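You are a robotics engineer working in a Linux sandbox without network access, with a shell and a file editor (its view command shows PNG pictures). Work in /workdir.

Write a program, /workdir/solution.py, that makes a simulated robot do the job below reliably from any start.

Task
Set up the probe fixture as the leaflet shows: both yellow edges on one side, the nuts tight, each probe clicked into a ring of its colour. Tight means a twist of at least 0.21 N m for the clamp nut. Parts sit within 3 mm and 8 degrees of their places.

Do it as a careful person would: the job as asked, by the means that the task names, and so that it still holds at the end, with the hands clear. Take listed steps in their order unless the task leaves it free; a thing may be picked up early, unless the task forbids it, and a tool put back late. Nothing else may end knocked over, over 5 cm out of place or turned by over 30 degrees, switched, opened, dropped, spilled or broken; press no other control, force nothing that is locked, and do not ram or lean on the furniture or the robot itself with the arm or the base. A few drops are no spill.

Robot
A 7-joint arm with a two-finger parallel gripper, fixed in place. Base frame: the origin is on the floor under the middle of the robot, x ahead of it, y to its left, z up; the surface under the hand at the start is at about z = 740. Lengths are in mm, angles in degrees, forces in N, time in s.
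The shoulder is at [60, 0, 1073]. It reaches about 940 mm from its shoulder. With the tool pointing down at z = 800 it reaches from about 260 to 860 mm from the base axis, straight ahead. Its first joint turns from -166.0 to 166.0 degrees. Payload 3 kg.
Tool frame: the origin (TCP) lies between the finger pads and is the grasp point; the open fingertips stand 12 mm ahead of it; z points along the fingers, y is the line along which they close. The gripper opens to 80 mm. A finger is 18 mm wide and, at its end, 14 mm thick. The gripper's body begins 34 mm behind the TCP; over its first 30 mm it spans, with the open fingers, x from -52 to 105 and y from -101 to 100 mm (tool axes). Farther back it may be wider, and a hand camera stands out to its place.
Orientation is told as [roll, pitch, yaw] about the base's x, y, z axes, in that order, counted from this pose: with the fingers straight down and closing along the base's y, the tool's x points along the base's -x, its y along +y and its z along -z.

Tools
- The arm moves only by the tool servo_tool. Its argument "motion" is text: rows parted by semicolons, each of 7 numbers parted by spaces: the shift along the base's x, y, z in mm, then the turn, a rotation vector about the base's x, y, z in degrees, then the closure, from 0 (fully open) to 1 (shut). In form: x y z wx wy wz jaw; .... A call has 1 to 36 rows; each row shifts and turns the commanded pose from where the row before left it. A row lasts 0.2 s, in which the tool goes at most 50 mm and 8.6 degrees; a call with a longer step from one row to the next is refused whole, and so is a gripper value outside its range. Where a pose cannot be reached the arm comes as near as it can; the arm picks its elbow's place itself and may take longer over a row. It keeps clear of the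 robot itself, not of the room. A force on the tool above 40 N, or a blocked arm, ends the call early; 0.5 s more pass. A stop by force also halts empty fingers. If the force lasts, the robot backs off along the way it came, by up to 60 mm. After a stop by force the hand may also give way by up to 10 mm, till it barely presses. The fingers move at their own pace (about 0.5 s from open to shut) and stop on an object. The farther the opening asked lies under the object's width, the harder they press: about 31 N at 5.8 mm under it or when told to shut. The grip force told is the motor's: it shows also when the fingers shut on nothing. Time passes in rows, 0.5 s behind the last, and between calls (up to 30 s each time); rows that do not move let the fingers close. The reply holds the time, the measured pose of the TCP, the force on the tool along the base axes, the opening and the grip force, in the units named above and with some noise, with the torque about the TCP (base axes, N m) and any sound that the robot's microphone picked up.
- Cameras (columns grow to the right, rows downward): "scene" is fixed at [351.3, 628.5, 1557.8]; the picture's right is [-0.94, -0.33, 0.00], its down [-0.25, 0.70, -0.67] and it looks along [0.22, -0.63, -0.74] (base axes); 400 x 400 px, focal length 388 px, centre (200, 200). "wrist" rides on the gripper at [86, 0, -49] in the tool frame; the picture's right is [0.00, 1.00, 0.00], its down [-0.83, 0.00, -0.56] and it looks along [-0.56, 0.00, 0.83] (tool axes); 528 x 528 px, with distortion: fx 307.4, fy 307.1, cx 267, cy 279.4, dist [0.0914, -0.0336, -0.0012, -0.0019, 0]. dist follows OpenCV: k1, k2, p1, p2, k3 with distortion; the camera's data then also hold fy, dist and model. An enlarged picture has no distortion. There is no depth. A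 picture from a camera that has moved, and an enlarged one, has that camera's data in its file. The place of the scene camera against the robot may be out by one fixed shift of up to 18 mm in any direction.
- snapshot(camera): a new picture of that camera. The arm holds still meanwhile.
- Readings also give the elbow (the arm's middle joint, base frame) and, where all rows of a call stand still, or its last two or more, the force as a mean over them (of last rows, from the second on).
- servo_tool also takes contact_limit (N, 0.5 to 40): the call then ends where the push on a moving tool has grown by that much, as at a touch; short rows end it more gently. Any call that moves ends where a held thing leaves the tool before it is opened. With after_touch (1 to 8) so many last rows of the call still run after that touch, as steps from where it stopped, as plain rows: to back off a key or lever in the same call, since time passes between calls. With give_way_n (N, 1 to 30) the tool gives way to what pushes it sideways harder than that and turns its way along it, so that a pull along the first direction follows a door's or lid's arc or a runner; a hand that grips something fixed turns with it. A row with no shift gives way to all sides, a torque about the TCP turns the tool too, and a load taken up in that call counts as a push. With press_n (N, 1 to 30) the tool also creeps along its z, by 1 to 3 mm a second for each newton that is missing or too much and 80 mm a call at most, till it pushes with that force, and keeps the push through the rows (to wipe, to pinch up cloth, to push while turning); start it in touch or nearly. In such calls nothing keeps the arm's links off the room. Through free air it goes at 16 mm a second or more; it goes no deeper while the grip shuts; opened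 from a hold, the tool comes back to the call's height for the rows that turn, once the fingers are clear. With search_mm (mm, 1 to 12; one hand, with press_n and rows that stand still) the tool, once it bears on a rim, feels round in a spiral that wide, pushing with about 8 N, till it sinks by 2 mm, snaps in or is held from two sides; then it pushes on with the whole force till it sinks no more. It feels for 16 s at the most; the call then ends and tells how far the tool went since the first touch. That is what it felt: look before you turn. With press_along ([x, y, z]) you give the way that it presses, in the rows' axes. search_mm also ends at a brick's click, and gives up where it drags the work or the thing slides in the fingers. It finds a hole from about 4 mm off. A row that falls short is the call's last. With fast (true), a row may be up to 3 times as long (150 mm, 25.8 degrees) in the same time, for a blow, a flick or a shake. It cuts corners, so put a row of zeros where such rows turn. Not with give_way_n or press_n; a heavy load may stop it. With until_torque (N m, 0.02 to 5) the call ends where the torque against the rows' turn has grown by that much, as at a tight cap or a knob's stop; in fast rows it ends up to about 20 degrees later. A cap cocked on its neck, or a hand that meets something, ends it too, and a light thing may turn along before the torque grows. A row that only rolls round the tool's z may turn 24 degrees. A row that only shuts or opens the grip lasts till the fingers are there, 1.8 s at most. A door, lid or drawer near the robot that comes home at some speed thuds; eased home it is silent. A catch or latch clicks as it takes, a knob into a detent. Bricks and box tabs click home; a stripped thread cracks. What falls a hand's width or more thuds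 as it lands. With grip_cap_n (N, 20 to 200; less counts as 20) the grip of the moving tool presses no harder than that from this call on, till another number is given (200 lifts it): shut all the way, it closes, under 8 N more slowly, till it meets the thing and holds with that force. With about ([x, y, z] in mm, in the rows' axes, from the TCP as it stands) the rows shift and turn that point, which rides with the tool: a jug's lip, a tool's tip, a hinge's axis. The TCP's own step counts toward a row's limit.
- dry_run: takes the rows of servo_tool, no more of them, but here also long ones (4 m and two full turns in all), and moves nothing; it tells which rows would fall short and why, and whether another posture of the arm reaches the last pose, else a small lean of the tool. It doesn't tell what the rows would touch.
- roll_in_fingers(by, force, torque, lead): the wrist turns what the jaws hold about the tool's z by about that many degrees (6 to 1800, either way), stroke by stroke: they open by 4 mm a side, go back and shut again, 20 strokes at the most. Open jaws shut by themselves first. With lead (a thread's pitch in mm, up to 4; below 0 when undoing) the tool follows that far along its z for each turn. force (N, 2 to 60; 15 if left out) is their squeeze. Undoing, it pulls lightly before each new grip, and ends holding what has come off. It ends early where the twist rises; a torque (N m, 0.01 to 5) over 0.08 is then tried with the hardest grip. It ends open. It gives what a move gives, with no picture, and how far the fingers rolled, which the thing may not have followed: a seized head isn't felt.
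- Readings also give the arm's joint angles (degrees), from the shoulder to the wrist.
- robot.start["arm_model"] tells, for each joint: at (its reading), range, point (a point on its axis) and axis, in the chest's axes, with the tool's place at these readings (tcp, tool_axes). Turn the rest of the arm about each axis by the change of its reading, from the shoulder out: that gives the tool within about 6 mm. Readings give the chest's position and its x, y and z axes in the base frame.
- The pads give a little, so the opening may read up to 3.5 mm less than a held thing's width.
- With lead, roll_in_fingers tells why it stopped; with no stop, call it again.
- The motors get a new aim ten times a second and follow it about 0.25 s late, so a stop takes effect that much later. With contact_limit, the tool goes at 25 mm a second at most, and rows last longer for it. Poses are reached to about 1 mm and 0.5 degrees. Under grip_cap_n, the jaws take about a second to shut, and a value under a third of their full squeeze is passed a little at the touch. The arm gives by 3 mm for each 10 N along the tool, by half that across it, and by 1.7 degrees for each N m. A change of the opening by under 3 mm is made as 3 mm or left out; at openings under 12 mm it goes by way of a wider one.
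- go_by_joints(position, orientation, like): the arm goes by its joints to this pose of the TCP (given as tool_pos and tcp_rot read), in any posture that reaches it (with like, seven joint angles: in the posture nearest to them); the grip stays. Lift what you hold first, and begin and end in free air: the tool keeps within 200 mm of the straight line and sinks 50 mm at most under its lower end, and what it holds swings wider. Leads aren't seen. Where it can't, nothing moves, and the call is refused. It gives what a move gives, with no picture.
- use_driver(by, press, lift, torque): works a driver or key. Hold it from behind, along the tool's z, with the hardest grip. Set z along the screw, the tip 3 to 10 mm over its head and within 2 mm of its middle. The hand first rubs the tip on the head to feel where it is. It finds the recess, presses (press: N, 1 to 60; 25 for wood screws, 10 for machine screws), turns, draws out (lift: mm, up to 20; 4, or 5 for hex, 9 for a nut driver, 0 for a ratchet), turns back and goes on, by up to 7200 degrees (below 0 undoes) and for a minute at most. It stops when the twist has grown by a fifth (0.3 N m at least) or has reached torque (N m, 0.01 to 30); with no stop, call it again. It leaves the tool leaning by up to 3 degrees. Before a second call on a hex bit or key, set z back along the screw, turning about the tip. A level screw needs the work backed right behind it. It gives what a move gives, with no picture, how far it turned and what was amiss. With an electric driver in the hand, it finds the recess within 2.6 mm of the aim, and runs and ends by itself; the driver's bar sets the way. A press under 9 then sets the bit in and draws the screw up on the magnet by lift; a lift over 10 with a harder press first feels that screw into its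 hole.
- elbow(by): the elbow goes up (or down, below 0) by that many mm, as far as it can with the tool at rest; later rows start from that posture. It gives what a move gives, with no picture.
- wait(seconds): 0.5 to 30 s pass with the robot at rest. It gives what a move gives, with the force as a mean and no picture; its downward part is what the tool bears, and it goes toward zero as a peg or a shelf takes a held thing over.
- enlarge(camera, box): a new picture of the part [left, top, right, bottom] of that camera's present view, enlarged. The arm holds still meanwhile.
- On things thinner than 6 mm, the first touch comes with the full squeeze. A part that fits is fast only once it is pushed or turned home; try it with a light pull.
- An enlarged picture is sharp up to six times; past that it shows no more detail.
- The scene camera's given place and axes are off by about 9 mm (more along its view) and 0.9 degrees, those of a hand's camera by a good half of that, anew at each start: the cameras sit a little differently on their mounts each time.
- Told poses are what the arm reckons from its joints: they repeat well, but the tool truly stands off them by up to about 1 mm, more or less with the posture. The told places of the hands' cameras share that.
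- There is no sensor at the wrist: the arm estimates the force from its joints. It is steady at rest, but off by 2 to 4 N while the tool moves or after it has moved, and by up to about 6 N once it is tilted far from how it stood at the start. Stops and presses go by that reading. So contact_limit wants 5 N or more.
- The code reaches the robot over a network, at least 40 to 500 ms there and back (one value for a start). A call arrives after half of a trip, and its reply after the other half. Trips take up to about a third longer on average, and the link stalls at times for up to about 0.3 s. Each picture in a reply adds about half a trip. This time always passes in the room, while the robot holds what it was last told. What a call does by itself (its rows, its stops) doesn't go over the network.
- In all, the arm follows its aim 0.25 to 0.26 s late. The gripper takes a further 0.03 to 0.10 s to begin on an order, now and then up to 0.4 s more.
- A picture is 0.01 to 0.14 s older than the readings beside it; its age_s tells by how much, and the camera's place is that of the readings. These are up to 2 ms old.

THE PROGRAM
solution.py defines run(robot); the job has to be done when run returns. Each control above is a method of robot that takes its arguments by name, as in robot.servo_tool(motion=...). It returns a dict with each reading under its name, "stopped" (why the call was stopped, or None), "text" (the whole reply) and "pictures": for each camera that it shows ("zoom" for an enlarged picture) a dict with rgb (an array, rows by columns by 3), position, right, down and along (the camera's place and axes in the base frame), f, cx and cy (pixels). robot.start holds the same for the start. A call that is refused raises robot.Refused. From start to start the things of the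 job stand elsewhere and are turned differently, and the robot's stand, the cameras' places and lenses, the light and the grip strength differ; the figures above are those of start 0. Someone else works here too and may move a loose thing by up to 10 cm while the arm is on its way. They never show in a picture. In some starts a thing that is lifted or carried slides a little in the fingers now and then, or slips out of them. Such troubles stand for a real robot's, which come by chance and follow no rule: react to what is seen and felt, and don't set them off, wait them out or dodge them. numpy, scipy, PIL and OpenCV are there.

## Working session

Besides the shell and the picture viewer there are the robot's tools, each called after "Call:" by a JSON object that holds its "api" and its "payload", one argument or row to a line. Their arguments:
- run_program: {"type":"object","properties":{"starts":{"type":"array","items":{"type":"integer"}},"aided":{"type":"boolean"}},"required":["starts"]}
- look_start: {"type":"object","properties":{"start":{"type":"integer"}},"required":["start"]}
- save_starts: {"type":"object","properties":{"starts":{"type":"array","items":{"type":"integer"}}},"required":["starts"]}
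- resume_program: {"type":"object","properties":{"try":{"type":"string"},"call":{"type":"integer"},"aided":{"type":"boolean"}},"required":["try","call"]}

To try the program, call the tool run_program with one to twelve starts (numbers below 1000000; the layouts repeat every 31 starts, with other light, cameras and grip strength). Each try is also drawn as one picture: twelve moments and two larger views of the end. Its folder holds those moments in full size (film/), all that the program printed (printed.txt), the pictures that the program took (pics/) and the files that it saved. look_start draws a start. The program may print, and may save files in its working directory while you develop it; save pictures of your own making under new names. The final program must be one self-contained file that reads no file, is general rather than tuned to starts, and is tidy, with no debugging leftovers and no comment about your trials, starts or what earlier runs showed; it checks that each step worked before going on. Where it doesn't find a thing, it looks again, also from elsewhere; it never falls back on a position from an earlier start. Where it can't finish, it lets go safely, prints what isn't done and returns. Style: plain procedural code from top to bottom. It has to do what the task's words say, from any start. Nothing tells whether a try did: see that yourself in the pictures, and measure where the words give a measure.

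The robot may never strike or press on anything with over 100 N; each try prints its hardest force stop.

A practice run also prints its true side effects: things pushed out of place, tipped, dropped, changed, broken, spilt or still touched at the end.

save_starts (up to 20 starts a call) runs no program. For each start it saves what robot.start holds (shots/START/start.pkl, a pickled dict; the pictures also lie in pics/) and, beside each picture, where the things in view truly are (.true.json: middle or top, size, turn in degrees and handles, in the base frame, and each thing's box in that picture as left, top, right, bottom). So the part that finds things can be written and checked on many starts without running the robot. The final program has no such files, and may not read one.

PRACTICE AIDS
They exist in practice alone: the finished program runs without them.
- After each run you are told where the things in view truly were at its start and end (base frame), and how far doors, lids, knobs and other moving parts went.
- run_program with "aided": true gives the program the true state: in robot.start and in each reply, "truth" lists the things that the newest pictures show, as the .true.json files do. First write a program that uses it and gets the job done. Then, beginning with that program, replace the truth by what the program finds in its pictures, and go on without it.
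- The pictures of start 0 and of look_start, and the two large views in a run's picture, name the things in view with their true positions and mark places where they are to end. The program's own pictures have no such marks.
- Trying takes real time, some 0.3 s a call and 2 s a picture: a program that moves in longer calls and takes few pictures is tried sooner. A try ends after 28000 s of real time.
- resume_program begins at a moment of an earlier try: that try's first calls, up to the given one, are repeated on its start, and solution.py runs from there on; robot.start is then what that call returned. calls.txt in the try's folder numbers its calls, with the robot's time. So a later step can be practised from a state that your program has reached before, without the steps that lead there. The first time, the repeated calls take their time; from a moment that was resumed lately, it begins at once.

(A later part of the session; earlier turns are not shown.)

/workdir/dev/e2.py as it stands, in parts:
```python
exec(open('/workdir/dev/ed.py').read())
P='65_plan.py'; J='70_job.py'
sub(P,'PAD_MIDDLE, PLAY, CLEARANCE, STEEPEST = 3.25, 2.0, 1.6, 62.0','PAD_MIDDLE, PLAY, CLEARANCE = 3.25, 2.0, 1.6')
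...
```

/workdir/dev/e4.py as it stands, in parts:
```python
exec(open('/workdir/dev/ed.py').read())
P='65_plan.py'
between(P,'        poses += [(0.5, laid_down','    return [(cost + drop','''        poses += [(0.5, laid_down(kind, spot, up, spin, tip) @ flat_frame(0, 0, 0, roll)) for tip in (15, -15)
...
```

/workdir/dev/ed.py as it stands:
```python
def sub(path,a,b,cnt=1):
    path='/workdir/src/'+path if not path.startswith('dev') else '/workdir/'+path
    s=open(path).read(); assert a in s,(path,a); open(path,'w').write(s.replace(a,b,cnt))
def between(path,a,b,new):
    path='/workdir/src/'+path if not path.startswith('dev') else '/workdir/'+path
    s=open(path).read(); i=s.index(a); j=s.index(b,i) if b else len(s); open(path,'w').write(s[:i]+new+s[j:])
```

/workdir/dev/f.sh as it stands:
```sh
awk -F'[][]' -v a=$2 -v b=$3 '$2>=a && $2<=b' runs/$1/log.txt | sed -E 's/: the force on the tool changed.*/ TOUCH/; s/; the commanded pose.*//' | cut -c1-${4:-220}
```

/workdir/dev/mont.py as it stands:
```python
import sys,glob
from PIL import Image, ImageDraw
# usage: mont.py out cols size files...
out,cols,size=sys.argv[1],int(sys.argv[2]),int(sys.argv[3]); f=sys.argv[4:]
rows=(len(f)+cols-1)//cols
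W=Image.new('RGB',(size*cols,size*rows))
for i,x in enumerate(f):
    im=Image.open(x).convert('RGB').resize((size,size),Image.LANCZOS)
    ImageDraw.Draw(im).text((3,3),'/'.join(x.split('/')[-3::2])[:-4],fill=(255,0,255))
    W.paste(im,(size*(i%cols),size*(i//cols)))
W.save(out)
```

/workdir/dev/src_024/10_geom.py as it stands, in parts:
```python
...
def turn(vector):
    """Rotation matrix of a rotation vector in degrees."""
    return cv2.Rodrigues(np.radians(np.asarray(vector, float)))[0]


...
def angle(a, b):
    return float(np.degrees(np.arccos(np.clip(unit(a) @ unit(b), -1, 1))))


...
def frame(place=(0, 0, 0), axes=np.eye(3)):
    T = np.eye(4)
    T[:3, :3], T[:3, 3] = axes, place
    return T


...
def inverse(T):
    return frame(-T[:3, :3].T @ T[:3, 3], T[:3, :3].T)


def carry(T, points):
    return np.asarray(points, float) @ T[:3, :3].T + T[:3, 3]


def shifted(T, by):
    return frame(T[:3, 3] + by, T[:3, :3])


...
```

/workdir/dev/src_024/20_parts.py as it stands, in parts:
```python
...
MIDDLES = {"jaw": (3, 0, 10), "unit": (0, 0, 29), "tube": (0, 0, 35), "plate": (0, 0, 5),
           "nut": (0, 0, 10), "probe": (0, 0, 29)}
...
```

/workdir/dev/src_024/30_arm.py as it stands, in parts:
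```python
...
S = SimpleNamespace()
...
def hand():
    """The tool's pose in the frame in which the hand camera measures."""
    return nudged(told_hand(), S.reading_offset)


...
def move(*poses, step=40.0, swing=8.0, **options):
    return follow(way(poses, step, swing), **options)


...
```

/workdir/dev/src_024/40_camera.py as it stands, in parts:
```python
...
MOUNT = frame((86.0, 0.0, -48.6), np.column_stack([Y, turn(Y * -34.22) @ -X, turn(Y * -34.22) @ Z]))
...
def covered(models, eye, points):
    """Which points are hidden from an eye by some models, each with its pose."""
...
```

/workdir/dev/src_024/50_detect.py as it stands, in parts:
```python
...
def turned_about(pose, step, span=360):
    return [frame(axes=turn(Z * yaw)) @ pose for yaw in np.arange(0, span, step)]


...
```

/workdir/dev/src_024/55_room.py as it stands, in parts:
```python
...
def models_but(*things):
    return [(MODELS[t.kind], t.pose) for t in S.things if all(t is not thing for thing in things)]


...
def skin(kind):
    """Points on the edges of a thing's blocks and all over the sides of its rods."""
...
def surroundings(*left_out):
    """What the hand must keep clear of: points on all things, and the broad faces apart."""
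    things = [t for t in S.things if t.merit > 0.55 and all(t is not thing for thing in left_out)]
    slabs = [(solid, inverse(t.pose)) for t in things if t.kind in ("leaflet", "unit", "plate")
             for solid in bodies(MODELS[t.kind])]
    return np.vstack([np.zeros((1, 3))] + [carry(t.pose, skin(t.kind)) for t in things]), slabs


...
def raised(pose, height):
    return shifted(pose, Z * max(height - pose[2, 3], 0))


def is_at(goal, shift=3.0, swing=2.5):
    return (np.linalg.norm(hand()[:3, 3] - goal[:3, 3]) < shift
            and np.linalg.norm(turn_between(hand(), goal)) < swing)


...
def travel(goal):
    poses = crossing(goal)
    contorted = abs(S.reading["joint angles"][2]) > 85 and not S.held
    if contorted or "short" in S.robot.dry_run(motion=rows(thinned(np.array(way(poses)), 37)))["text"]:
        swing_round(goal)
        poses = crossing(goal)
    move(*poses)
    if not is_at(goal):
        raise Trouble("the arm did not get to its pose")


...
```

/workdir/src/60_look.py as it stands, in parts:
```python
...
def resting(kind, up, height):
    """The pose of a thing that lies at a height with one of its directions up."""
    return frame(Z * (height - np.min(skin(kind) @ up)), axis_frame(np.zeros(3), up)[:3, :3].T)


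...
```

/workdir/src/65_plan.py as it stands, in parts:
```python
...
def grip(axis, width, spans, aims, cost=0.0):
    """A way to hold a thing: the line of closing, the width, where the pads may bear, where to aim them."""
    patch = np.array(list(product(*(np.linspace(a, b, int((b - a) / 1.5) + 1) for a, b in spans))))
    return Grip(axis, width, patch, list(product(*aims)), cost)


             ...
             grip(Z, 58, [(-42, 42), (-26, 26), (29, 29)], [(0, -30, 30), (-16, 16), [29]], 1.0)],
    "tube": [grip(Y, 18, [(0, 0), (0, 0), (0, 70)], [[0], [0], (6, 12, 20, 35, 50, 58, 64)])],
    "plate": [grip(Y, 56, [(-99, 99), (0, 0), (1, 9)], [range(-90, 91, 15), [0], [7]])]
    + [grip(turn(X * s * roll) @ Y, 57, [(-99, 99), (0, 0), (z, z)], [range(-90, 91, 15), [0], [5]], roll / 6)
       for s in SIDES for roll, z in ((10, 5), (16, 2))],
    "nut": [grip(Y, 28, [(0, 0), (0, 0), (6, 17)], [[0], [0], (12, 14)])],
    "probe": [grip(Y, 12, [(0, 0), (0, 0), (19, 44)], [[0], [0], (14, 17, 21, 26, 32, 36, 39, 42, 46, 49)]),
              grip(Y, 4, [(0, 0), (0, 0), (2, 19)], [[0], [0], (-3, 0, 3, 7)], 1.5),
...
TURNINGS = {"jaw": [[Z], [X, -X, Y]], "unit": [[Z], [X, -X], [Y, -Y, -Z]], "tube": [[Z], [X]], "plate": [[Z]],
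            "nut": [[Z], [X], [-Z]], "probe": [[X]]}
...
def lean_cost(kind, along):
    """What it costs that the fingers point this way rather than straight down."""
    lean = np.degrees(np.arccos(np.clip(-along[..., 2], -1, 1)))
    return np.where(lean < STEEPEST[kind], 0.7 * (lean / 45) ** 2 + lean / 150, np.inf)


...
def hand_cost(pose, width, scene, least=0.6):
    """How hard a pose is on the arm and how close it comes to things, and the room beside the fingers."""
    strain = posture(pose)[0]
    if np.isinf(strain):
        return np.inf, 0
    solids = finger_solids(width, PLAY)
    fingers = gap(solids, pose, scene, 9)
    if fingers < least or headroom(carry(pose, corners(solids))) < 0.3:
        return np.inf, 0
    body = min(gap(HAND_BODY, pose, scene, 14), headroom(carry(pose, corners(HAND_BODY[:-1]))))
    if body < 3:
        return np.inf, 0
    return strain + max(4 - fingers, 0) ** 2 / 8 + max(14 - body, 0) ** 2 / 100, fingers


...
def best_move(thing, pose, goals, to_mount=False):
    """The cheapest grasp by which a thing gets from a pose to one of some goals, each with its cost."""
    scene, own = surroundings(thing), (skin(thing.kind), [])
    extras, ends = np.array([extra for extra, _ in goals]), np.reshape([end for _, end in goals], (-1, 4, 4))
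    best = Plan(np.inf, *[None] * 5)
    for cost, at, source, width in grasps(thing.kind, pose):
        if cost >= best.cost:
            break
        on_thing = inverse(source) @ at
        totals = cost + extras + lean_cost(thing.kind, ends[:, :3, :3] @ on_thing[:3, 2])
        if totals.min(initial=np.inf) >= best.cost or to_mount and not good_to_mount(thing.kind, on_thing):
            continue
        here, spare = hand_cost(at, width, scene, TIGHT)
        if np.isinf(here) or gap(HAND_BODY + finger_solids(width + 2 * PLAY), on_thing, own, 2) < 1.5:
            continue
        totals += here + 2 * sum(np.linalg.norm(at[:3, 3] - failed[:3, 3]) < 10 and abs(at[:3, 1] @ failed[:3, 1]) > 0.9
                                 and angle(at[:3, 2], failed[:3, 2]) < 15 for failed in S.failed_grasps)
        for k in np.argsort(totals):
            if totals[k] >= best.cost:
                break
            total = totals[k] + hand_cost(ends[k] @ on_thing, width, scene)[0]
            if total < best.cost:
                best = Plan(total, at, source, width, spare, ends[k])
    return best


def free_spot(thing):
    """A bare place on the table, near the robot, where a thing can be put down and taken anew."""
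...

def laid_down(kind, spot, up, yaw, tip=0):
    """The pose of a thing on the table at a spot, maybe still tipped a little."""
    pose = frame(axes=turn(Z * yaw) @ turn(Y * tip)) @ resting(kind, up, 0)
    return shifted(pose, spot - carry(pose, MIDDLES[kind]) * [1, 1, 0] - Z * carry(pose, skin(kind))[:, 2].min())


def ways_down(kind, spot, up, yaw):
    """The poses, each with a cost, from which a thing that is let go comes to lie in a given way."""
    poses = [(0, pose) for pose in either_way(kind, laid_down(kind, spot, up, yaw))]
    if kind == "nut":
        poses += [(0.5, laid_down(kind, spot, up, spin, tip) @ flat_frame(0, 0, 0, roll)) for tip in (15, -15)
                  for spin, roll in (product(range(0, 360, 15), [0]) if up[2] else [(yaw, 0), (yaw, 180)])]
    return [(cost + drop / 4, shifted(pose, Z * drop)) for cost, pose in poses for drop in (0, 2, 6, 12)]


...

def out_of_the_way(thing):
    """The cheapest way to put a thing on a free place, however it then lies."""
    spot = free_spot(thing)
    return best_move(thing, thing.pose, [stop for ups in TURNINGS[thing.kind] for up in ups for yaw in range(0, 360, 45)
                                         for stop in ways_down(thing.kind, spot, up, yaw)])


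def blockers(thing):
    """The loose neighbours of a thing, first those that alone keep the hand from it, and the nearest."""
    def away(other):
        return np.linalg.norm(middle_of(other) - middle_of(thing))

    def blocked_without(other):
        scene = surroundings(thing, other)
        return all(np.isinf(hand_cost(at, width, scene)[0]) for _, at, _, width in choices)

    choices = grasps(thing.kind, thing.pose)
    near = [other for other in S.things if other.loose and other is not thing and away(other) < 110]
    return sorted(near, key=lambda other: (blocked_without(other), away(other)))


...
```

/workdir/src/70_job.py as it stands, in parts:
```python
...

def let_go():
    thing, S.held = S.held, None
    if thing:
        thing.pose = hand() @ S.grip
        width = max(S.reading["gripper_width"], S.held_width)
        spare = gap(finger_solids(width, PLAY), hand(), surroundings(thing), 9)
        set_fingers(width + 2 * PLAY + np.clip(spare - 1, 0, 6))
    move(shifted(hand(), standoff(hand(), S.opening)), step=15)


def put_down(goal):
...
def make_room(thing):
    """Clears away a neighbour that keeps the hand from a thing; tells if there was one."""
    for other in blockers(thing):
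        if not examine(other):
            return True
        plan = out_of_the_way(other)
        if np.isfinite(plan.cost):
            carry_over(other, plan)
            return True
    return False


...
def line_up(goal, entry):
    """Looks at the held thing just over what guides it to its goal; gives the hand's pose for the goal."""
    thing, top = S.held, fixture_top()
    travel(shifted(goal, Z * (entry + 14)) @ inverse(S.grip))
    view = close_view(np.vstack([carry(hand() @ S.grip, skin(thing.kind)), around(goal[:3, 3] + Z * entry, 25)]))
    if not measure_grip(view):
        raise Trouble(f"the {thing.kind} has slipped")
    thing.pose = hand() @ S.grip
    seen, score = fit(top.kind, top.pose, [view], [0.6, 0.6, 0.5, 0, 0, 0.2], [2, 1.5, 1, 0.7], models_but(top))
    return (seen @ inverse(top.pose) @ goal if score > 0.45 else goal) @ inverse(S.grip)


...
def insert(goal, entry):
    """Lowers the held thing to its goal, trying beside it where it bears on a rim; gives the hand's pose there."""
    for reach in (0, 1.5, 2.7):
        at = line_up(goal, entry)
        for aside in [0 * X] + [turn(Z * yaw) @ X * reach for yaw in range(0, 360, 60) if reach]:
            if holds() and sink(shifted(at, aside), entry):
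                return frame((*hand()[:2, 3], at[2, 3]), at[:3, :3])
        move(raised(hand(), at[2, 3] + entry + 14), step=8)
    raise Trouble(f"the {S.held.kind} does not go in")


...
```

```bash
cd /workdir && bash dev/f.sh 026_start12 25 45 200;  bash dev/f.sh 026_start12 350 365 200; bash dev/f.sh 026_start22 455 480 200; bash dev/f.sh 026_start22 700 735 200;  bash dev/f.sh 026_start22 800 856 200; bash dev/f.sh 026_start22 912 1030 200
```

```text
[27] survey [-120. -130.    0.] nut:92 brown:71 grey:71 grey:70 blue:70 brown:66 black:61 nut:61 red:61 jaw:86 jaw:67 tube:62 unit:58 tube:57 plate:55 black:67 tube:46 tube:49 tube:44
[30] survey [ 430. -140.    0.] nut:92 brown:71 grey:71 grey:70 blue:70 brown:66 black:61 nut:61 red:61 jaw:86 jaw:67 tube:62 unit:58 tube:57 plate:55 black:67 tube:46 tube:49 tube:44
[33] survey [-430. -140.    0.] nut:92 brown:71 grey:71 grey:70 blue:70 brown:66 black:61 nut:61 red:61 jaw:86 tube:62 unit:58 plate:55 black:67 tube:73 tube:73 jaw:67 tube:61
[36] survey [-0. 90.  0.] nut:92 brown:71 grey:71 grey:70 blue:70 brown:66 black:61 nut:61 red:61 jaw:86 tube:62 unit:58 plate:55 black:67 tube:73 tube:73 jaw:67 tube:61
[36] == done bearings
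[42]  board [ 0.4 -1.   0. ] 0.82
[42] examine jaw None True 0.86 [-318.3  -37.7    8.4] z[-0.01 -0.01  1.  ] yaw-173.7
[42] TROUBLE in fetch the hand cannot get at the jaw hand [-323.   -43.8  213. ] z[ 0.06  0.12 -0.99] yaw66.9 [54.7, 44.6, 39.8, 81.1, -38.2, 63.8, -99.5]
[350]    roll_in_fingers {'by': 900, 'force': 15, 'torque': 0.35, 'lead': 1.25} z 853.5 F [1.8, -0.6, -0.4] w 41.4 mean force: [1.9, -0.65, -0.41] | fingers rolled: 498.0 | strokes: 8 | stopped: the t
[355]  fit follow_fixture plate 0.96 d [-1.87  0.55  0.18] w [0.  0.  0.6]
[355]  fit confirm nut 0.93 d [-0.34 -0.2  -1.13] w [-0.2 -0.2 -0. ]
[355]  fit confirm nut 0.93 d [-0.48 -0.21 -4.89] w [-0.2 -0.1  0. ]
[355]  fit confirm nut 0.36 d [ 0.07 -0.22  0.11] w [-0.1  0.1  0. ]
[355]  fit confirm nut 0.34 d [-0.18 -0.19 -2.64] w [0.  0.1 0. ]
[355]  confirmed nut [-86.   0.  94.] z[0. 0. 1.] yaw-0.9 cpu 446 real 1182 t 850.2
[355] == done nut
[361] examine nut None True 0.79 [180.5 167.7  12.4] z[-1.    0.04 -0.  ] yaw-61.3
[361] TROUBLE in fetch the hand cannot get at the nut hand [149.9 158.4 159.3] z[ 0.13  0.06 -0.99] yaw25.8 [33.2, 55.9, 19.1, 60.7, -25.7, 63.4, -106.7]
[365]  fit follow_fixture plate 0.9 d [-0.01 -0.44 -0.01] w [ 0.  0. -0.]
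[455]    servo_tool {'contact_limit': 24.0} z 852.1 F [-1.7, 0.8, 19.1] w 10.8 heard: snap
[456]    servo_tool {'contact_limit': 8} z 852.1 F [-0.7, 3.1, 17.1] w 10.8 
[462]  fit follow_fixture plate 0.99 d [-0.5  -0.37  0.  ] w [ 0.  0. -0.]
[462]  fit confirm probe 0.86 d [ 0.17 -0.04 -0.45] w [0.1 0.2 0. ]
[462]  fit confirm probe 0.89 d [ 0.17 -0.2  -3.95] w [0.6 0.1 0. ]
[462]  fit confirm probe 0.49 d [0.21 0.05 0.92] w [-0.6  0.2  0. ]
[462]  fit confirm probe 0.46 d [0.17 0.06 0.09] w [-0.2 -0.1  0. ]
[462]  confirmed probe [-33.  -0.  75.] z[0. 0. 1.] yaw-0.0 cpu 93 real 1239 t 1193.6
[462] == done black
[468]  board [ 0.4 -0.2  0. ] 0.82
[468] examine probe brown True 0.89 [361.9 -67.1  14.1] z[0.5  0.87 0.01] yaw-33.5
[468] TROUBLE in fetch the hand cannot get at the probe hand [399.1 -38.6 200.6] z[ 0.07  0.01 -1.  ] yaw-173.7 [-8.4, 28.6, 32.1, 104.2, -23.9, 51.3, 74.0]
[472]  fit follow_fixture plate 0.99 d [0.4  0.52 0.07] w [0. 0. 0.]
[478]  board [0.6 0.3 0. ] 0.65
[478] examine probe brown True 0.81 [352.7 -73.9  14.2] z[ 1.    0.08 -0.  ] yaw-83.7
[478] pick probe cost 7.01 w 45 spare 6.0 hand [375.1 -72.   21.7] z[-0. -0. -1.] yaw-85.4 ->  [  -6.3 -196.7   13.4] z[ 0.  0. -1.] yaw-75.0
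[705] examine probe blue True 0.87 [  28.3 -201.7    6.2] z[-0.97  0.25 -0.01] yaw72.7
[705] pick probe cost 4.74 w 12 spare 9 hand [ -11.7 -191.5   16.4] z[ 0.69 -0.18 -0.7 ] yaw-14.3 ->  [ 10.2  16.7 126.2] z[-0.68 -0.18 -0.71] yaw15.1
[708]  fit pick probe 0.97 d [-0.15 -0.28 -0.  ] w [0.  0.  0.1]
[709]  settle [-0.32  0.04  0.26] [ 0.09 -0.12 -0.13]
[710]    servo_tool {'contact_limit': 8} z 756.1 F [-2.8, 1.6, -0.5] w 24.8 
[712]  picked w 11.5 F [-1.6, 1.2, -1.6] 0.2
[715]  fit measure_grip probe 0.65 d [-0.2   0.03  0.24] w [-0. -1.  0.]
[715]  fit measure_grip probe 0.42 d [0.6  0.   0.84] w [ 0.1 -2.  -0. ]
[715]  fit measure_grip probe 0.65 d [-0.2   0.03  0.24] w [-0. -1.  0.]
[715]  fit measure_grip probe 0.59 d [-1.05  0.03 -0.3 ] w [-0.  -3.3  0. ]
[715]  fit measure_grip probe 0.68 d [-0.01  0.02  1.09] w [-0.   0.4 -0. ]
[715]  fit measure_grip probe 0.44 d [-1.78  0.01 -1.6 ] w [-0.  -0.3  0. ]
[715]  fit measure_grip probe 0.53 d [2.68 0.   1.77] w [ 0.   0.4 -0. ]
[715]  fit measure_grip probe 0.35 d [-1.65 -0.01 -2.64] w [-0.  -1.7  0. ]
[715]  fit measure_grip probe 0.53 d [ 2.84 -0.01  3.13] w [ 0.1  2.8 -0. ]
[715]  fit measure_grip probe 0.66 d [-4.57  0.03 -4.97] w [ 0.  -0.6  0. ]
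[715]  fit measure_grip probe 0.48 d [-3.03 -0.   -6.28] w [ 0.  -1.2  0. ]
[715]  fit measure_grip probe 0.61 d [-2.42  0.03 -4.61] w [ 0.   0.8 -0. ]
[715]  fit measure_grip probe 0.37 d [-3.56  0.   -4.06] w [-0.   2.8  0. ]
[715]  fit measure_grip probe 0.54 d [-1.57  0.01 -3.43] w [ 0.   1.3 -0. ]
[715]  fit measure_grip probe 0.53 d [-0.46 -0.01 -2.39] w [ 0.1  3.  -0. ]
[715]  fit measure_grip probe 0.33 d [-2.15 -0.01 -1.74] w [ 0.   0.3 -0. ]
[715]  fit measure_grip probe 0.33 d [-3.65  0.03 -2.55] w [-0.   1.8  0. ]
[715]  fit measure_grip probe 0.35 d [-2.83  0.   -6.62] w [ 0.   0.2 -0. ]
[715]  guide plate [0.18 0.   0.03] 0.98
[719]  settle [-0.81 -0.61 -0.12] [-0.13  0.08 -0.12]
[720]    servo_tool {'contact_limit': 8} z 875.9 F [-0.7, 0.8, 1.0] w 10.8 stopped in row 5 TOUCH
[721]    servo_tool {'contact_limit': 8} z 875.9 F [-0.8, 0.1, 2.2] w 10.8 stopped in row 5 TOUCH
[721]  sink False left 9.6 off [-0.11 -0.21]
[725]  fit measure_grip probe 0.7 d [-0.23  0.1   0.11] w [-0.3  0.   0. ]
[725]  fit measure_grip probe 0.41 d [0.77 0.04 0.93] w [ 0.   0.2 -0. ]
[725]  fit measure_grip probe 0.7 d [-0.23  0.1   0.11] w [-0.3  0.   0. ]
[725]  guide plate [0.2  0.06 0.04] 0.99
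[727]  settle [-0.05  0.05  0.33] [-0.02  0.31  0.06]
[728]    servo_tool {'contact_limit': 8} z 875.7 F [0.0, 0.7, 0.7] w 10.8 stopped in row 5 TOUCH
[729]    servo_tool {'contact_limit': 8} z 875.7 F [-0.7, 1.6, 0.2] w 10.8 stopped in row 4 TOUCH
[729]  sink False left 9.1 off [-0.15 -0.25]
[732]  settle [0.15 0.35 0.03] [ 0.02  0.06 -0.27]
[733]    servo_tool {'contact_limit': 8} z 875.7 F [0.4, 0.7, 0.7] w 10.8 stopped in row 7 TOUCH
[734]    servo_tool {'contact_limit': 8} z 875.7 F [0.7, -0.1, 1.1] w 10.8 stopped in row 5 TOUCH
[734]  sink False left 9.1 off [0.25 0.15]
[800] TROUBLE in insert the probe does not go in hand [ 13.5  16.1 149.7] z[-0.59 -0.15 -0.79] yaw15.3 [29.8, 37.6, 19.1, 96.6, 29.1, 60.0, -121.4]
[804]  fit measure_grip probe 0.83 d [ 0.66  0.07 -0.42] w [-0.3  1.1  0.1]
[804]  fit measure_grip probe 0.61 d [-0.96  0.07 -1.46] w [-0.3 -0.4  0.1]
[804]  fit measure_grip probe 0.87 d [ 1.34  0.09 -0.63] w [-0.3  3.   0.1]
[805]    servo_tool {'contact_limit': 8} z 781.1 F [0.3, 1.8, 2.9] w 10.8 
[810] survey [   0. -195.    0.] 160 probe red:53 blue:77
[816] examine probe blue True 0.88 [  20.5 -192.3    6.6] z[-0.99 -0.14 -0.01] yaw100.0
[820]  fit follow_fixture plate 0.89 d [-0.11  0.44  0.02] w [0.  0.  0.1]
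[826] examine probe blue True 0.87 [  20.4 -192.5    5.9] z[-0.99 -0.14  0.  ] yaw96.4
[826] pick probe cost 4.68 w 12 spare 9 hand [ -20.5 -198.1   16.5] z[ 0.7   0.1  -0.71] yaw7.8 ->  [ 10.1  16.7 126.3] z[-0.68 -0.18 -0.71] yaw15.0
[829]  fit pick probe 0.95 d [-0.16 -0.01  0.  ] w [-0. -0. -0.]
[832]  settle [-0.79  0.4   0.28] [-0.06  0.1  -0.03]
[833]    servo_tool {'contact_limit': 8} z 755.4 F [-1.1, 1.3, -1.0] w 24.8 
[835]  picked w 10.8 F [-1.2, 2.2, -2.2] 28.5
[838]  fit measure_grip probe 0.58 d [ 0.27  0.07 -0.34] w [-0.1 -0.7  0. ]
[838]  fit measure_grip probe 0.36 d [0.22 0.04 0.36] w [ 0.  -2.1  0. ]
[838]  fit measure_grip probe 0.58 d [ 0.27  0.07 -0.34] w [-0.1 -0.7  0. ]
[838]  fit measure_grip probe 0.46 d [-0.83  0.05 -0.83] w [-0.  -2.2  0. ]
[838]  fit measure_grip probe 0.63 d [0.21 0.07 0.6 ] w [-0.2  0.4  0. ]
[838]  fit measure_grip probe 0.38 d [-1.18  0.01 -2.09] w [ 0.  -0.1 -0. ]
[838]  fit measure_grip probe 0.44 d [0.99 0.03 1.37] w [-0.1  0.1 -0. ]
[838]  fit measure_grip probe 0.33 d [-1.49  0.   -2.63] w [-0.  -2.2  0. ]
[838]  fit measure_grip probe 0.41 d [ 2.59 -0.01  2.66] w [ 0.   1.6 -0. ]
[838]  fit measure_grip probe 0.56 d [-4.18  0.07 -5.53] w [-0.1 -0.5  0. ]
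[838]  fit measure_grip probe 0.4 d [-2.63  0.   -6.78] w [ 0.  -1.1  0. ]
[838]  fit measure_grip probe 0.58 d [-2.75  0.07 -5.1 ] w [-0.1  4.1  0. ]
[838]  fit measure_grip probe 0.44 d [-1.78  0.06 -3.63] w [-0.1  0.8  0. ]
[838]  fit measure_grip probe 0.45 d [-1.12  0.   -2.79] w [-0.   2.2 -0. ]
[838]  guide plate [-0.01 -0.29 -0.07] 0.94
[842]  settle [-0.13  0.26  0.22] [-0.3  -0.02  0.09]
[843]    servo_tool {'contact_limit': 8} z 875.8 F [-0.1, 1.9, 0.7] w 10.8 stopped in row 6 TOUCH
[844]    servo_tool {'contact_limit': 8} z 875.8 F [0.2, 1.8, 1.1] w 10.8 stopped in row 5 TOUCH
[844]  sink False left 9.1 off [ 0.17 -0.54]
[848]  fit measure_grip probe 0.75 d [ 0.18  0.08 -0.05] w [-0.2  0.2  0. ]
[848]  fit measure_grip probe 0.35 d [1.19 0.06 1.29] w [-0.1 -0.3  0. ]
[848]  fit measure_grip probe 0.75 d [ 0.18  0.08 -0.05] w [-0.2  0.2  0. ]
[848]  guide plate [ 0.23 -0.31 -0.29] 0.92
[850]  settle [-0.13  0.19 -0.33] [-0.06  0.09 -0.27]
[851]    servo_tool {'contact_limit': 8} z 875.8 F [0.1, 0.7, -0.2] w 10.8 stopped in row 6 TOUCH
[852]    servo_tool {'contact_limit': 8} z 875.8 F [-0.1, 0.5, -0.4] w 10.8 stopped in row 4 TOUCH
[852]  sink False left 9.4 off [ 0.47 -0.51]
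[853]  settle [-0.33 -0.21 -0.43] [-0.06  0.09  0.23]
[854]    servo_tool {'contact_limit': 8} z 875.9 F [1.0, 1.4, -0.4] w 10.8 stopped in row 5 TOUCH
[855]    servo_tool {'contact_limit': 8} z 875.9 F [-0.5, 0.7, 0.4] w 10.8 stopped in row 4 TOUCH
[855]  sink False left 9.5 off [-0.23 -0.31]
[912] TROUBLE in insert the probe does not go in hand [ 12.9  16.4 149.6] z[-0.6  -0.15 -0.79] yaw14.9 [13.1, 43.9, 39.4, 97.0, 13.0, 56.9, -111.9]
[916]  fit measure_grip probe 0.91 d [ 1.71  0.05 -0.76] w [-0.2  3.6  0. ]
[917]    servo_tool {'contact_limit': 8} z 781.3 F [0.7, 1.3, 1.6] w 10.8 stopped in row 7 TOUCH
[922] survey [   1. -194.    0.] 160 probe red:53 blue:80
[928] examine probe blue True 0.87 [  14.9 -190.7    6. ] z[-0.97 -0.25 -0.01] yaw106.4
[932]  fit follow_fixture plate 0.89 d [ 0.06 -0.22  0.06] w [0. 0. 0.]
[938] examine probe blue True 0.87 [  14.4 -190.8    6.4] z[-0.97 -0.25  0.  ] yaw102.2
[938] pick probe cost 4.31 w 12 spare 9 hand [ -28.5 -201.7   16.5] z[ 0.68  0.17 -0.71] yaw14.3 ->  [  7.   21.  126.3] z[-0.5  -0.5  -0.71] yaw45.0
[941]  fit pick probe 0.94 d [ 0.24 -0.37 -0.01] w [0.  0.  0.1]
[942]  settle [ 0.05  0.25 -0.08] [-0.08 -0.08  0.08]
[943]    servo_tool {'contact_limit': 8} z 756.0 F [-2.2, 0.6, -2.0] w 24.8 
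[945]  picked w 10.6 F [-0.8, 1.2, -2.1] 29.0
[948]  fit measure_grip probe 0.94 d [-0.35  0.14  0.63] w [-0.4 -0.2  0.1]
[948]  guide plate [ 0.25 -0.26  0.08] 0.96
[950]  settle [ 0.3  -0.25  0.24] [ 0.09 -0.06  0.25]
[951]    servo_tool {'contact_limit': 8} z 873.0 F [-0.6, 1.1, -0.2] w 10.6 
[952]    servo_tool {'contact_limit': 8} z 868.5 F [0.7, 1.6, 2.3] w 10.6 
[952]  sink True left -1.3 off [-0.2  -0.25]
[952]  inserted, left -1.18
[953]    servo_tool {'contact_limit': 8} z 866.3 F [-0.1, -0.2, 2.2] w 10.6 
[958]  settle [-0.1   0.1  -0.91] [-0.13 -0.07  0.05]
[959]    servo_tool {'contact_limit': 8} z 882.4 F [-0.8, 1.8, -1.7] w 0.0 
[960]    servo_tool {'contact_limit': 24.0} z 872.1 F [-2.6, -1.2, 16.1] w 0.0 heard: snap
[965]  fit follow_fixture plate 0.9 d [ 0.01 -0.13  0.02] w [ 0.   0.  -0.1]
[965]  fit confirm probe 0.92 d [ 0.06  0.02 -0.07] w [ 0.6 -0.2  0. ]
[965]  fit confirm probe 0.92 d [-0.06 -0.14 -3.68] w [ 0.7 -0.3  0. ]
[965]  fit confirm probe 0.47 d [ 0.06 -0.03  0.51] w [-0.7  0.6  0. ]
[965]  fit confirm probe 0.45 d [-0.01 -0.13 -2.54] w [-0.2  0.2 -0. ]
[965]  confirmed probe [ 0. 14. 75.] z[0. 0. 1.] yaw0.0 cpu 163 real 2121 t 1998.2
[965] == done blue
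[971]  board [ 0.2 -1.2  0. ] 0.99
[971] examine probe red True 0.83 [349.4  43.7  14. ] z[ 0.85 -0.53  0.01] yaw63.3
[971] pick probe cost 5.19 w 12 spare 6.0 hand [376.5  26.7  21.7] z[ 0.01 -0.   -1.  ] yaw-32.0 ->  [   2.9 -194.2   13.3] z[-0. -0. -1.] yaw15.0
[974]  fit pick probe 0.98 d [-0.03 -0.25 -0.  ] w [0.  0.  0.1]
[975]  settle [-0.34 -0.   -0.04] [-0.11  0.06  0.02]
[976]    servo_tool {'contact_limit': 8} z 761.4 F [0.0, 2.1, -0.7] w 20.9 
[978]  picked w 10.8 F [-2.4, 1.8, -3.4] 29.3
[981]  fit measure_grip probe 0.96 d [-0.24  0.02 -0.21] w [-0.  -0.2  0. ]
[982]    servo_tool {'contact_limit': 8} z 753.1 F [-2.6, 1.4, -1.2] w 10.8 
[990] examine probe red True 0.88 [ -27.7 -202.4    6. ] z[0.97 0.26 0.01] yaw108.9
[990] pick probe cost 4.52 w 12 spare 9 hand [  15.  -190.9   16.5] z[-0.68 -0.18 -0.71] yaw-164.9 ->  [  7.2 -21.2 126.3] z[-0.5   0.5  -0.71] yaw-45.0
[992]    joints [58.426432678119184, 5, 0, 115, 0, 60, 25.0] [7.9, -14.4, 49.0, 133.9, 12.9, 56.2, 79.1] None
[994]  fit pick probe 0.93 d [ 0.18  0.1  -0.02] w [0. 0. 0.]
[997]  settle [-0.52 -0.64  0.26] [-0.1  -0.02 -0.18]
[998]    servo_tool {'contact_limit': 8} z 755.7 F [-0.1, 1.1, -1.0] w 24.8 
[1000]  picked w 10.8 F [-0.5, 1.3, -1.1] 28.5
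[1003]  fit measure_grip probe 0.8 d [-0.15  0.16  0.21] w [-0.4 -0.4  0.1]
[1003]  fit measure_grip probe 0.34 d [-1.14  0.13 -0.6 ] w [-0.3 -0.2  0.1]
[1003]  fit measure_grip probe 0.8 d [-0.15  0.16  0.21] w [-0.4 -0.4  0.1]
[1003]  guide plate [ 0.18 -0.28 -0.04] 0.93
[1006]  settle [-0.07 -0.08 -0.14] [-0.21  0.26 -0.07]
[1007]    servo_tool {'contact_limit': 8} z 873.4 F [1.6, 2.4, 1.9] w 10.8 
[1008]    servo_tool {'contact_limit': 8} z 867.5 F [1.7, 3.2, 2.1] w 10.6 
[1008]  sink True left -2.0 off [ 0.03 -0.38]
[1008]  inserted, left -2.02
[1009]    servo_tool {'contact_limit': 8} z 866.5 F [2.0, 3.5, 1.1] w 10.6 
[1016]  settle [ 0.84  0.33 -0.23] [-0.2   0.17  0.41]
[1017]    servo_tool {'contact_limit': 8} z 882.2 F [-2.2, 1.0, -0.4] w 0.0 
[1018]    servo_tool {'contact_limit': 24.0} z 872.0 F [-3.3, 0.4, 15.0] w 0.0 heard: snap
[1023]  fit follow_fixture plate 0.8 d [-0.03  0.01 -0.05] w [ 0.  0. -0.]
[1023]  fit confirm probe 0.92 d [ 0.17 -0.13  0.02] w [0.6 0.1 0. ]
[1023]  fit confirm probe 0.92 d [ 0.06 -0.29 -3.61] w [ 0.7 -0.   0. ]
[1023]  fit confirm probe 0.53 d [ 0.21 -0.13  0.45] w [-0.5  0.6  0. ]
[1023]  fit confirm probe 0.5 d [ 0.21 -0.25 -2.14] w [0.4 0.8 0.1]
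[1023]  confirmed probe [ -0. -14.  75.] z[0. 0. 1.] yaw0.0 cpu 172 real 2196 t 2093.8
[1023] == done red
[1024] END
[1024] memory 560
```

```bash
cd /workdir && python dev/mont.py /tmp/m.png 3 640 runs/026_start22/o715_insert.jpg runs/026_start22/o725_insert.jpg runs/026_start22/o765_insert.jpg runs/026_start22/o838_insert.jpg runs/026_start22/o948_insert.jpg runs/026_start22/o804_measure_grip.jpg 2>&1 | tail -1; ls runs/026_start22/o7[5-7]*insert*
```

```text
runs/026_start22/o765_insert.jpg
```

View /tmp/m.png

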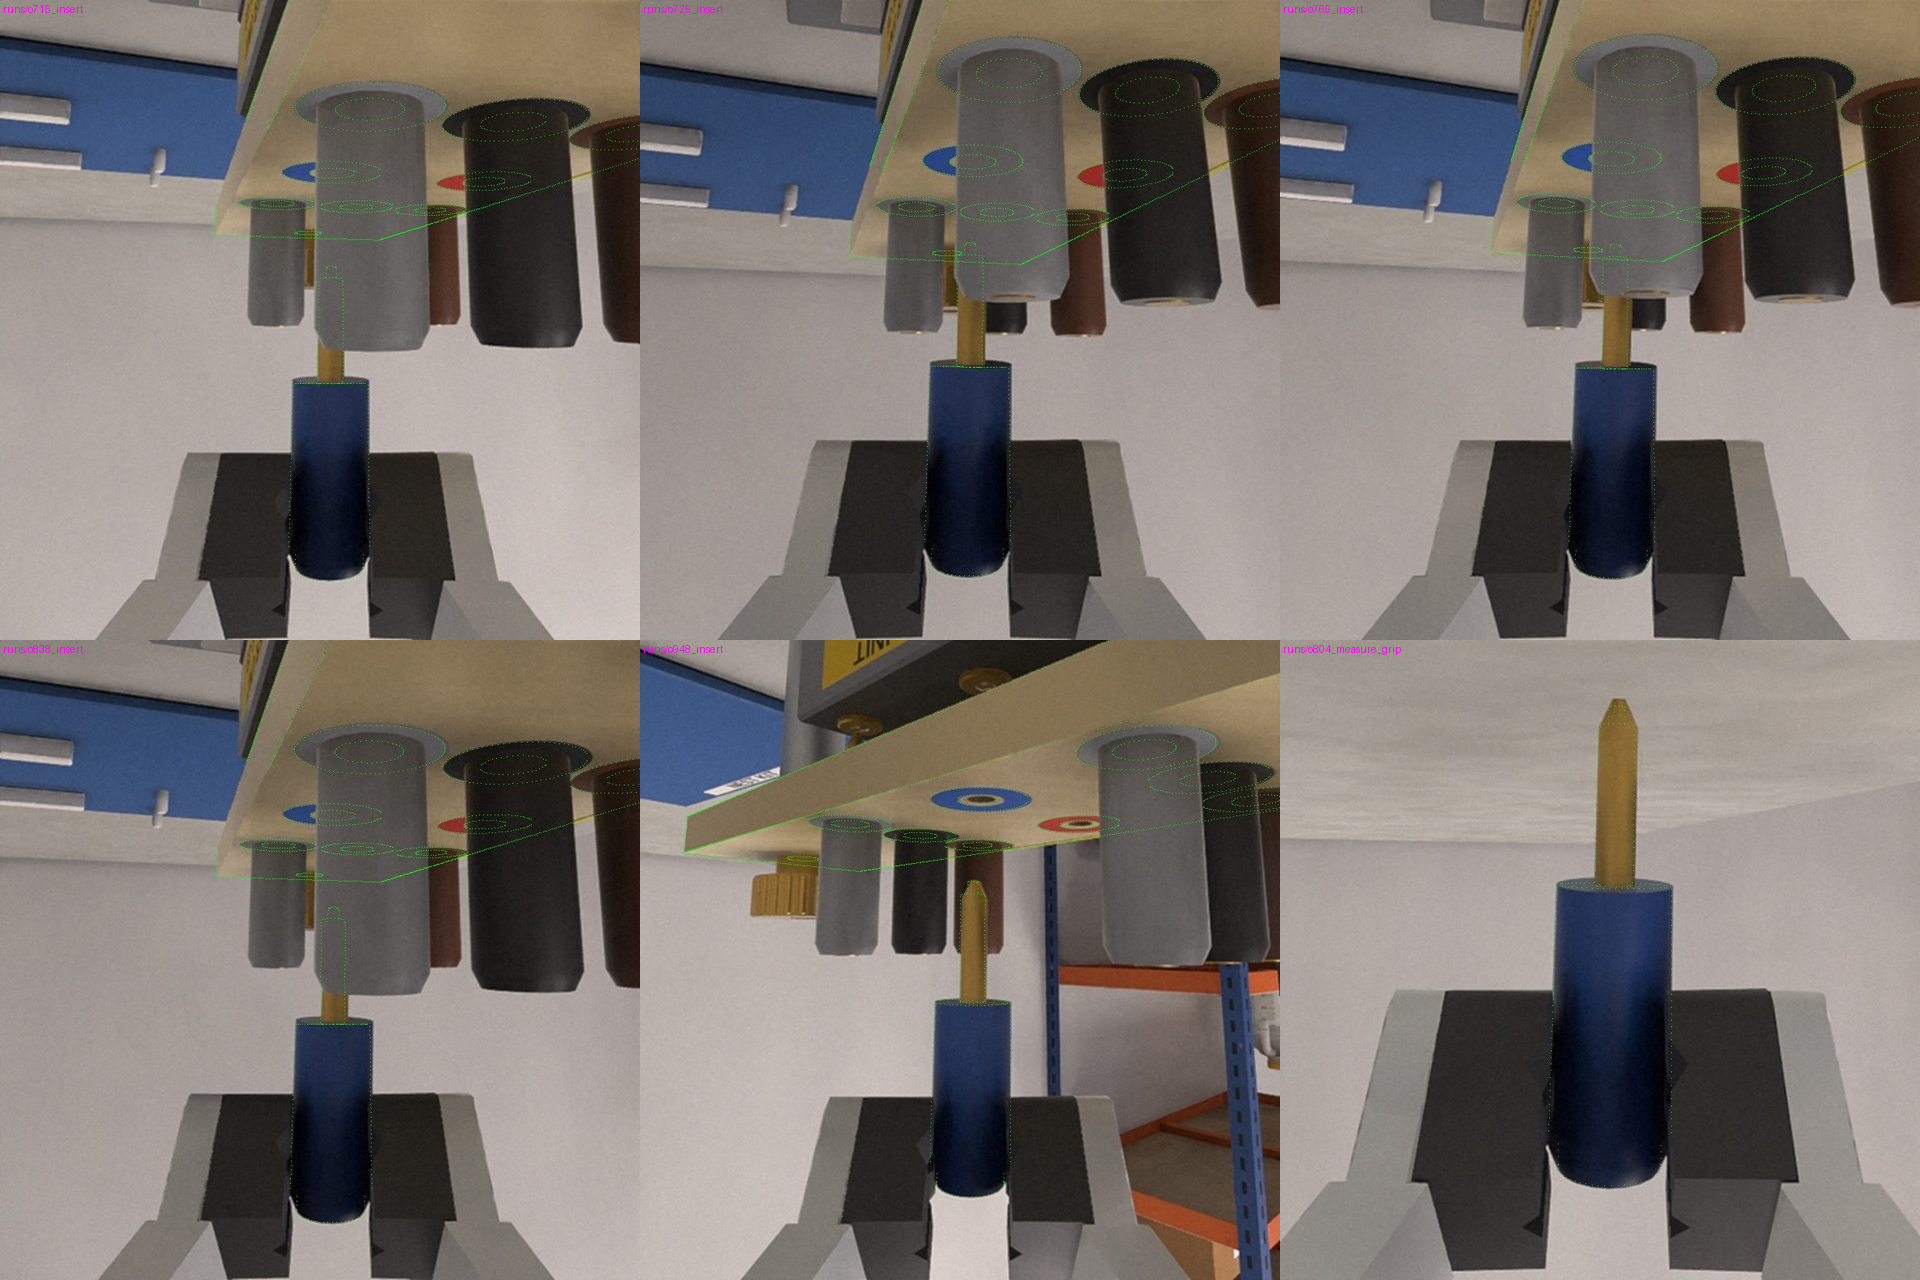

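```bash
cd /workdir && cp -r src dev/src_026 && cat dev/t25.py && python - <<'E'
import sys; sys.path.insert(0,'dev')
from ed import *
sub('55_room.py','''    move(*poses)
    if not is_at(goal):
''','''    if not move(*poses)["stopped"] and not is_at(goal):
        move(goal, step=15)
    if not is_at(goal):
''')
sub('65_plan.py','''    "tube": [grip(Y, 18, [(0, 0), (0, 0), (0, 70)], [[0], [0], (6, 12, 20, 35, 50, 58, 64)])],
''','''    "tube": [grip(Y, 18, [(0, 0), (0, 0), (0, 70)], [[0], [0], (6, 12, 20, 35, 50, 58, 64)]),
             grip(Z, 70, [(-6, 6), (-6, 6), (35, 35)], [[0], [0], [35]], 2.0)],
''')
sub('65_plan.py','''    "nut": [grip(Y, 28, [(0, 0), (0, 0), (6, 17)], [[0], [0], (12, 14)])],
''','''    "nut": [grip(Y, 28, [(0, 0), (0, 0), (6, 17)], [[0], [0], (12, 14)]),
            grip(Z, 17, [(-6, 6), (-6, 6), (8.5, 8.5)], [(0, -4, 4), [0], [8.5]], 2.0)],
''')
sub('65_plan.py','''        return np.inf, 0
    return strain + max(4 - fingers, 0) ** 2 / 8 + max(14 - body, 0) ** 2 / 100, fingers
''','''        return np.inf, 0
    failures = sum(np.linalg.norm(pose[:3, 3] - failed[:3, 3]) < 10 and abs(pose[:3, 1] @ failed[:3, 1]) > 0.9
                   and angle(pose[:3, 2], failed[:3, 2]) < 15 for failed in S.failed_poses)
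    return strain + 2 * failures + max(4 - fingers, 0) ** 2 / 8 + max(14 - body, 0) ** 2 / 100, fingers
''')
between('65_plan.py','        totals += here + 2 * sum(','        for k in np.argsort','        totals += here\n')
import re
for f in ('65_plan.py','70_job.py'):
    p='/workdir/src/'+f; s=open(p).read().replace('failed_grasps','failed_poses'); open(p,'w').write(s)
between('65_plan.py','def out_of_the_way','def blockers','''def ways_aside(thing):
    """The poses, each with a cost, from which a thing can be left on a free place, however it then lies."""
    spot = free_spot(thing)
    return [(rank + cost, pose) for rank, ups in enumerate(TURNINGS[thing.kind]) for up in ups
            for yaw in range(0, 360, 45) for cost, pose in ways_down(thing.kind, spot, up, yaw)]


def way_to_unload():
    """The best pose in which to leave the held thing on the table, if need be tilted as it is."""
    kind, scene, spot = S.held.kind, surroundings(S.held), free_spot(S.held)
    stops = ways_aside(S.held) + [(5, on_table(kind, pose, spot)) for pose in turned_about(hand() @ S.grip, 30)]
    costs = [cost + lean_cost(kind, at[:3, 2]) for cost, pose in stops for at in [pose @ inverse(S.grip)]]
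    costs = [cost + hand_cost(pose @ inverse(S.grip), S.held_width, scene)[0] if np.isfinite(cost) else cost
             for cost, (_, pose) in zip(costs, stops)]
    return stops[np.argmin(costs)][1] if np.isfinite(min(costs)) else on_table(kind, hand() @ S.grip, spot)


''')
between('65_plan.py','def laid_down','def ways_down','''def on_table(kind, pose, spot):
    """A pose shifted so that the thing touches the table at a spot."""
    return shifted(pose, spot - carry(pose, MIDDLES[kind]) * [1, 1, 0] - Z * carry(pose, skin(kind))[:, 2].min())


def laid_down(kind, spot, up, yaw, tip=0):
    """The pose of a thing that lies on the table at a spot, maybe still tipped a little."""
    return on_table(kind, frame(axes=turn(Z * yaw) @ turn(Y * tip)) @ resting(kind, up, 0), spot)


''')
sub('70_job.py','plan = out_of_the_way(other)','plan = best_move(other, other.pose, ways_aside(other))')
between('70_job.py','''        pose = hand() @ S.grip
        pose = shifted(pose, free_spot''','    else:\n        let_go()','        put_down(way_to_unload())\n')
sub('70_job.py','''    travel(shifted(goal, Z * (entry + 14)) @ inverse(S.grip))
''','''    for above in (14, 30, 45):
        over = shifted(goal, Z * (entry + above))
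        eye = carry(over @ inverse(S.grip), MOUNT[:3, 3])
        if not covered(models_but(thing), eye, carry(over, skin(thing.kind)) - 3 * Z).any():
            break
    travel(over @ inverse(S.grip))
''')
sub('70_job.py','''        move(raised(hand(), at[2, 3] + entry + 14), step=8)
    raise''','''        move(raised(hand(), at[2, 3] + entry + 14), step=8)
    S.failed_poses.append(at)
    raise''')
E
ls runs/026_start12/s*.pkl runs/026_start5/s*.pkl runs/026_start22/s*.pkl
```

```text
exec(open('/workdir/dev/lib.py').read())
for s,k,c,pl in ((0,'probe','brown',(33,-18,75)),(7,'probe','grey',(33,18,75)),(7,'probe','red',(0,-14,75)),(4,'plate',None,(0,0,84)),(12,'plate',None,(0,0,84))):
    restore(f'runs/024_start{s}/end.pkl'); B=S.base.pose; S.failed_grasps=[]
    j=stock(k,c)[0]; seat=B@frame(pl); t=time.time()
    G=[(up / 8, shifted(pose, Z * up)) for pose in either_way(k, seat) for up in ((0, 4, 7,10) if c else [0])]
    print(s,loc(j.pose),show(best_move(j,j.pose,G,True)),round(time.time()-t,1))
    print('   ',show(by_way_of_table(j,G)),round(time.time()-t,1))
    b=blockers(j); print('   ',[(t.kind,t.colour) for t in b],round(time.time()-t,1))
    if b: print('   ',show(out_of_the_way(b[0])),round(time.time()-t,1))
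runs/026_start12/s0036.pkl
runs/026_start12/s0071.pkl
runs/026_start12/s0137.pkl
runs/026_start12/s0166.pkl
runs/026_start12/s0193.pkl
runs/026_start12/s0223.pkl
runs/026_start12/s0290.pkl
runs/026_start12/s0355.pkl
runs/026_start22/s0039.pkl
runs/026_start22/s0070.pkl
runs/026_start22/s0097.pkl
runs/026_start22/s0124.pkl
runs/026_start22/s0151.pkl
runs/026_start22/s0177.pkl
runs/026_start22/s0239.pkl
runs/026_start22/s0294.pkl
runs/026_start22/s0359.pkl
runs/026_start22/s0410.pkl
runs/026_start22/s0462.pkl
runs/026_start22/s0526.pkl
runs/026_start22/s0577.pkl
runs/026_start22/s0627.pkl
runs/026_start22/s0678.pkl
runs/026_start22/s0965.pkl
runs/026_start22/s1023.pkl
runs/026_start5/s0024.pkl
runs/026_start5/s0072.pkl
runs/026_start5/s0101.pkl
runs/026_start5/s0128.pkl
runs/026_start5/s0158.pkl
runs/026_start5/s0183.pkl
runs/026_start5/s0213.pkl
runs/026_start5/s0299.pkl
runs/026_start5/s0336.pkl
runs/026_start5/s0388.pkl
runs/026_start5/s0437.pkl
runs/026_start5/s0487.pkl
runs/026_start5/s0536.pkl
runs/026_start5/s0585.pkl
runs/026_start5/s0635.pkl
```

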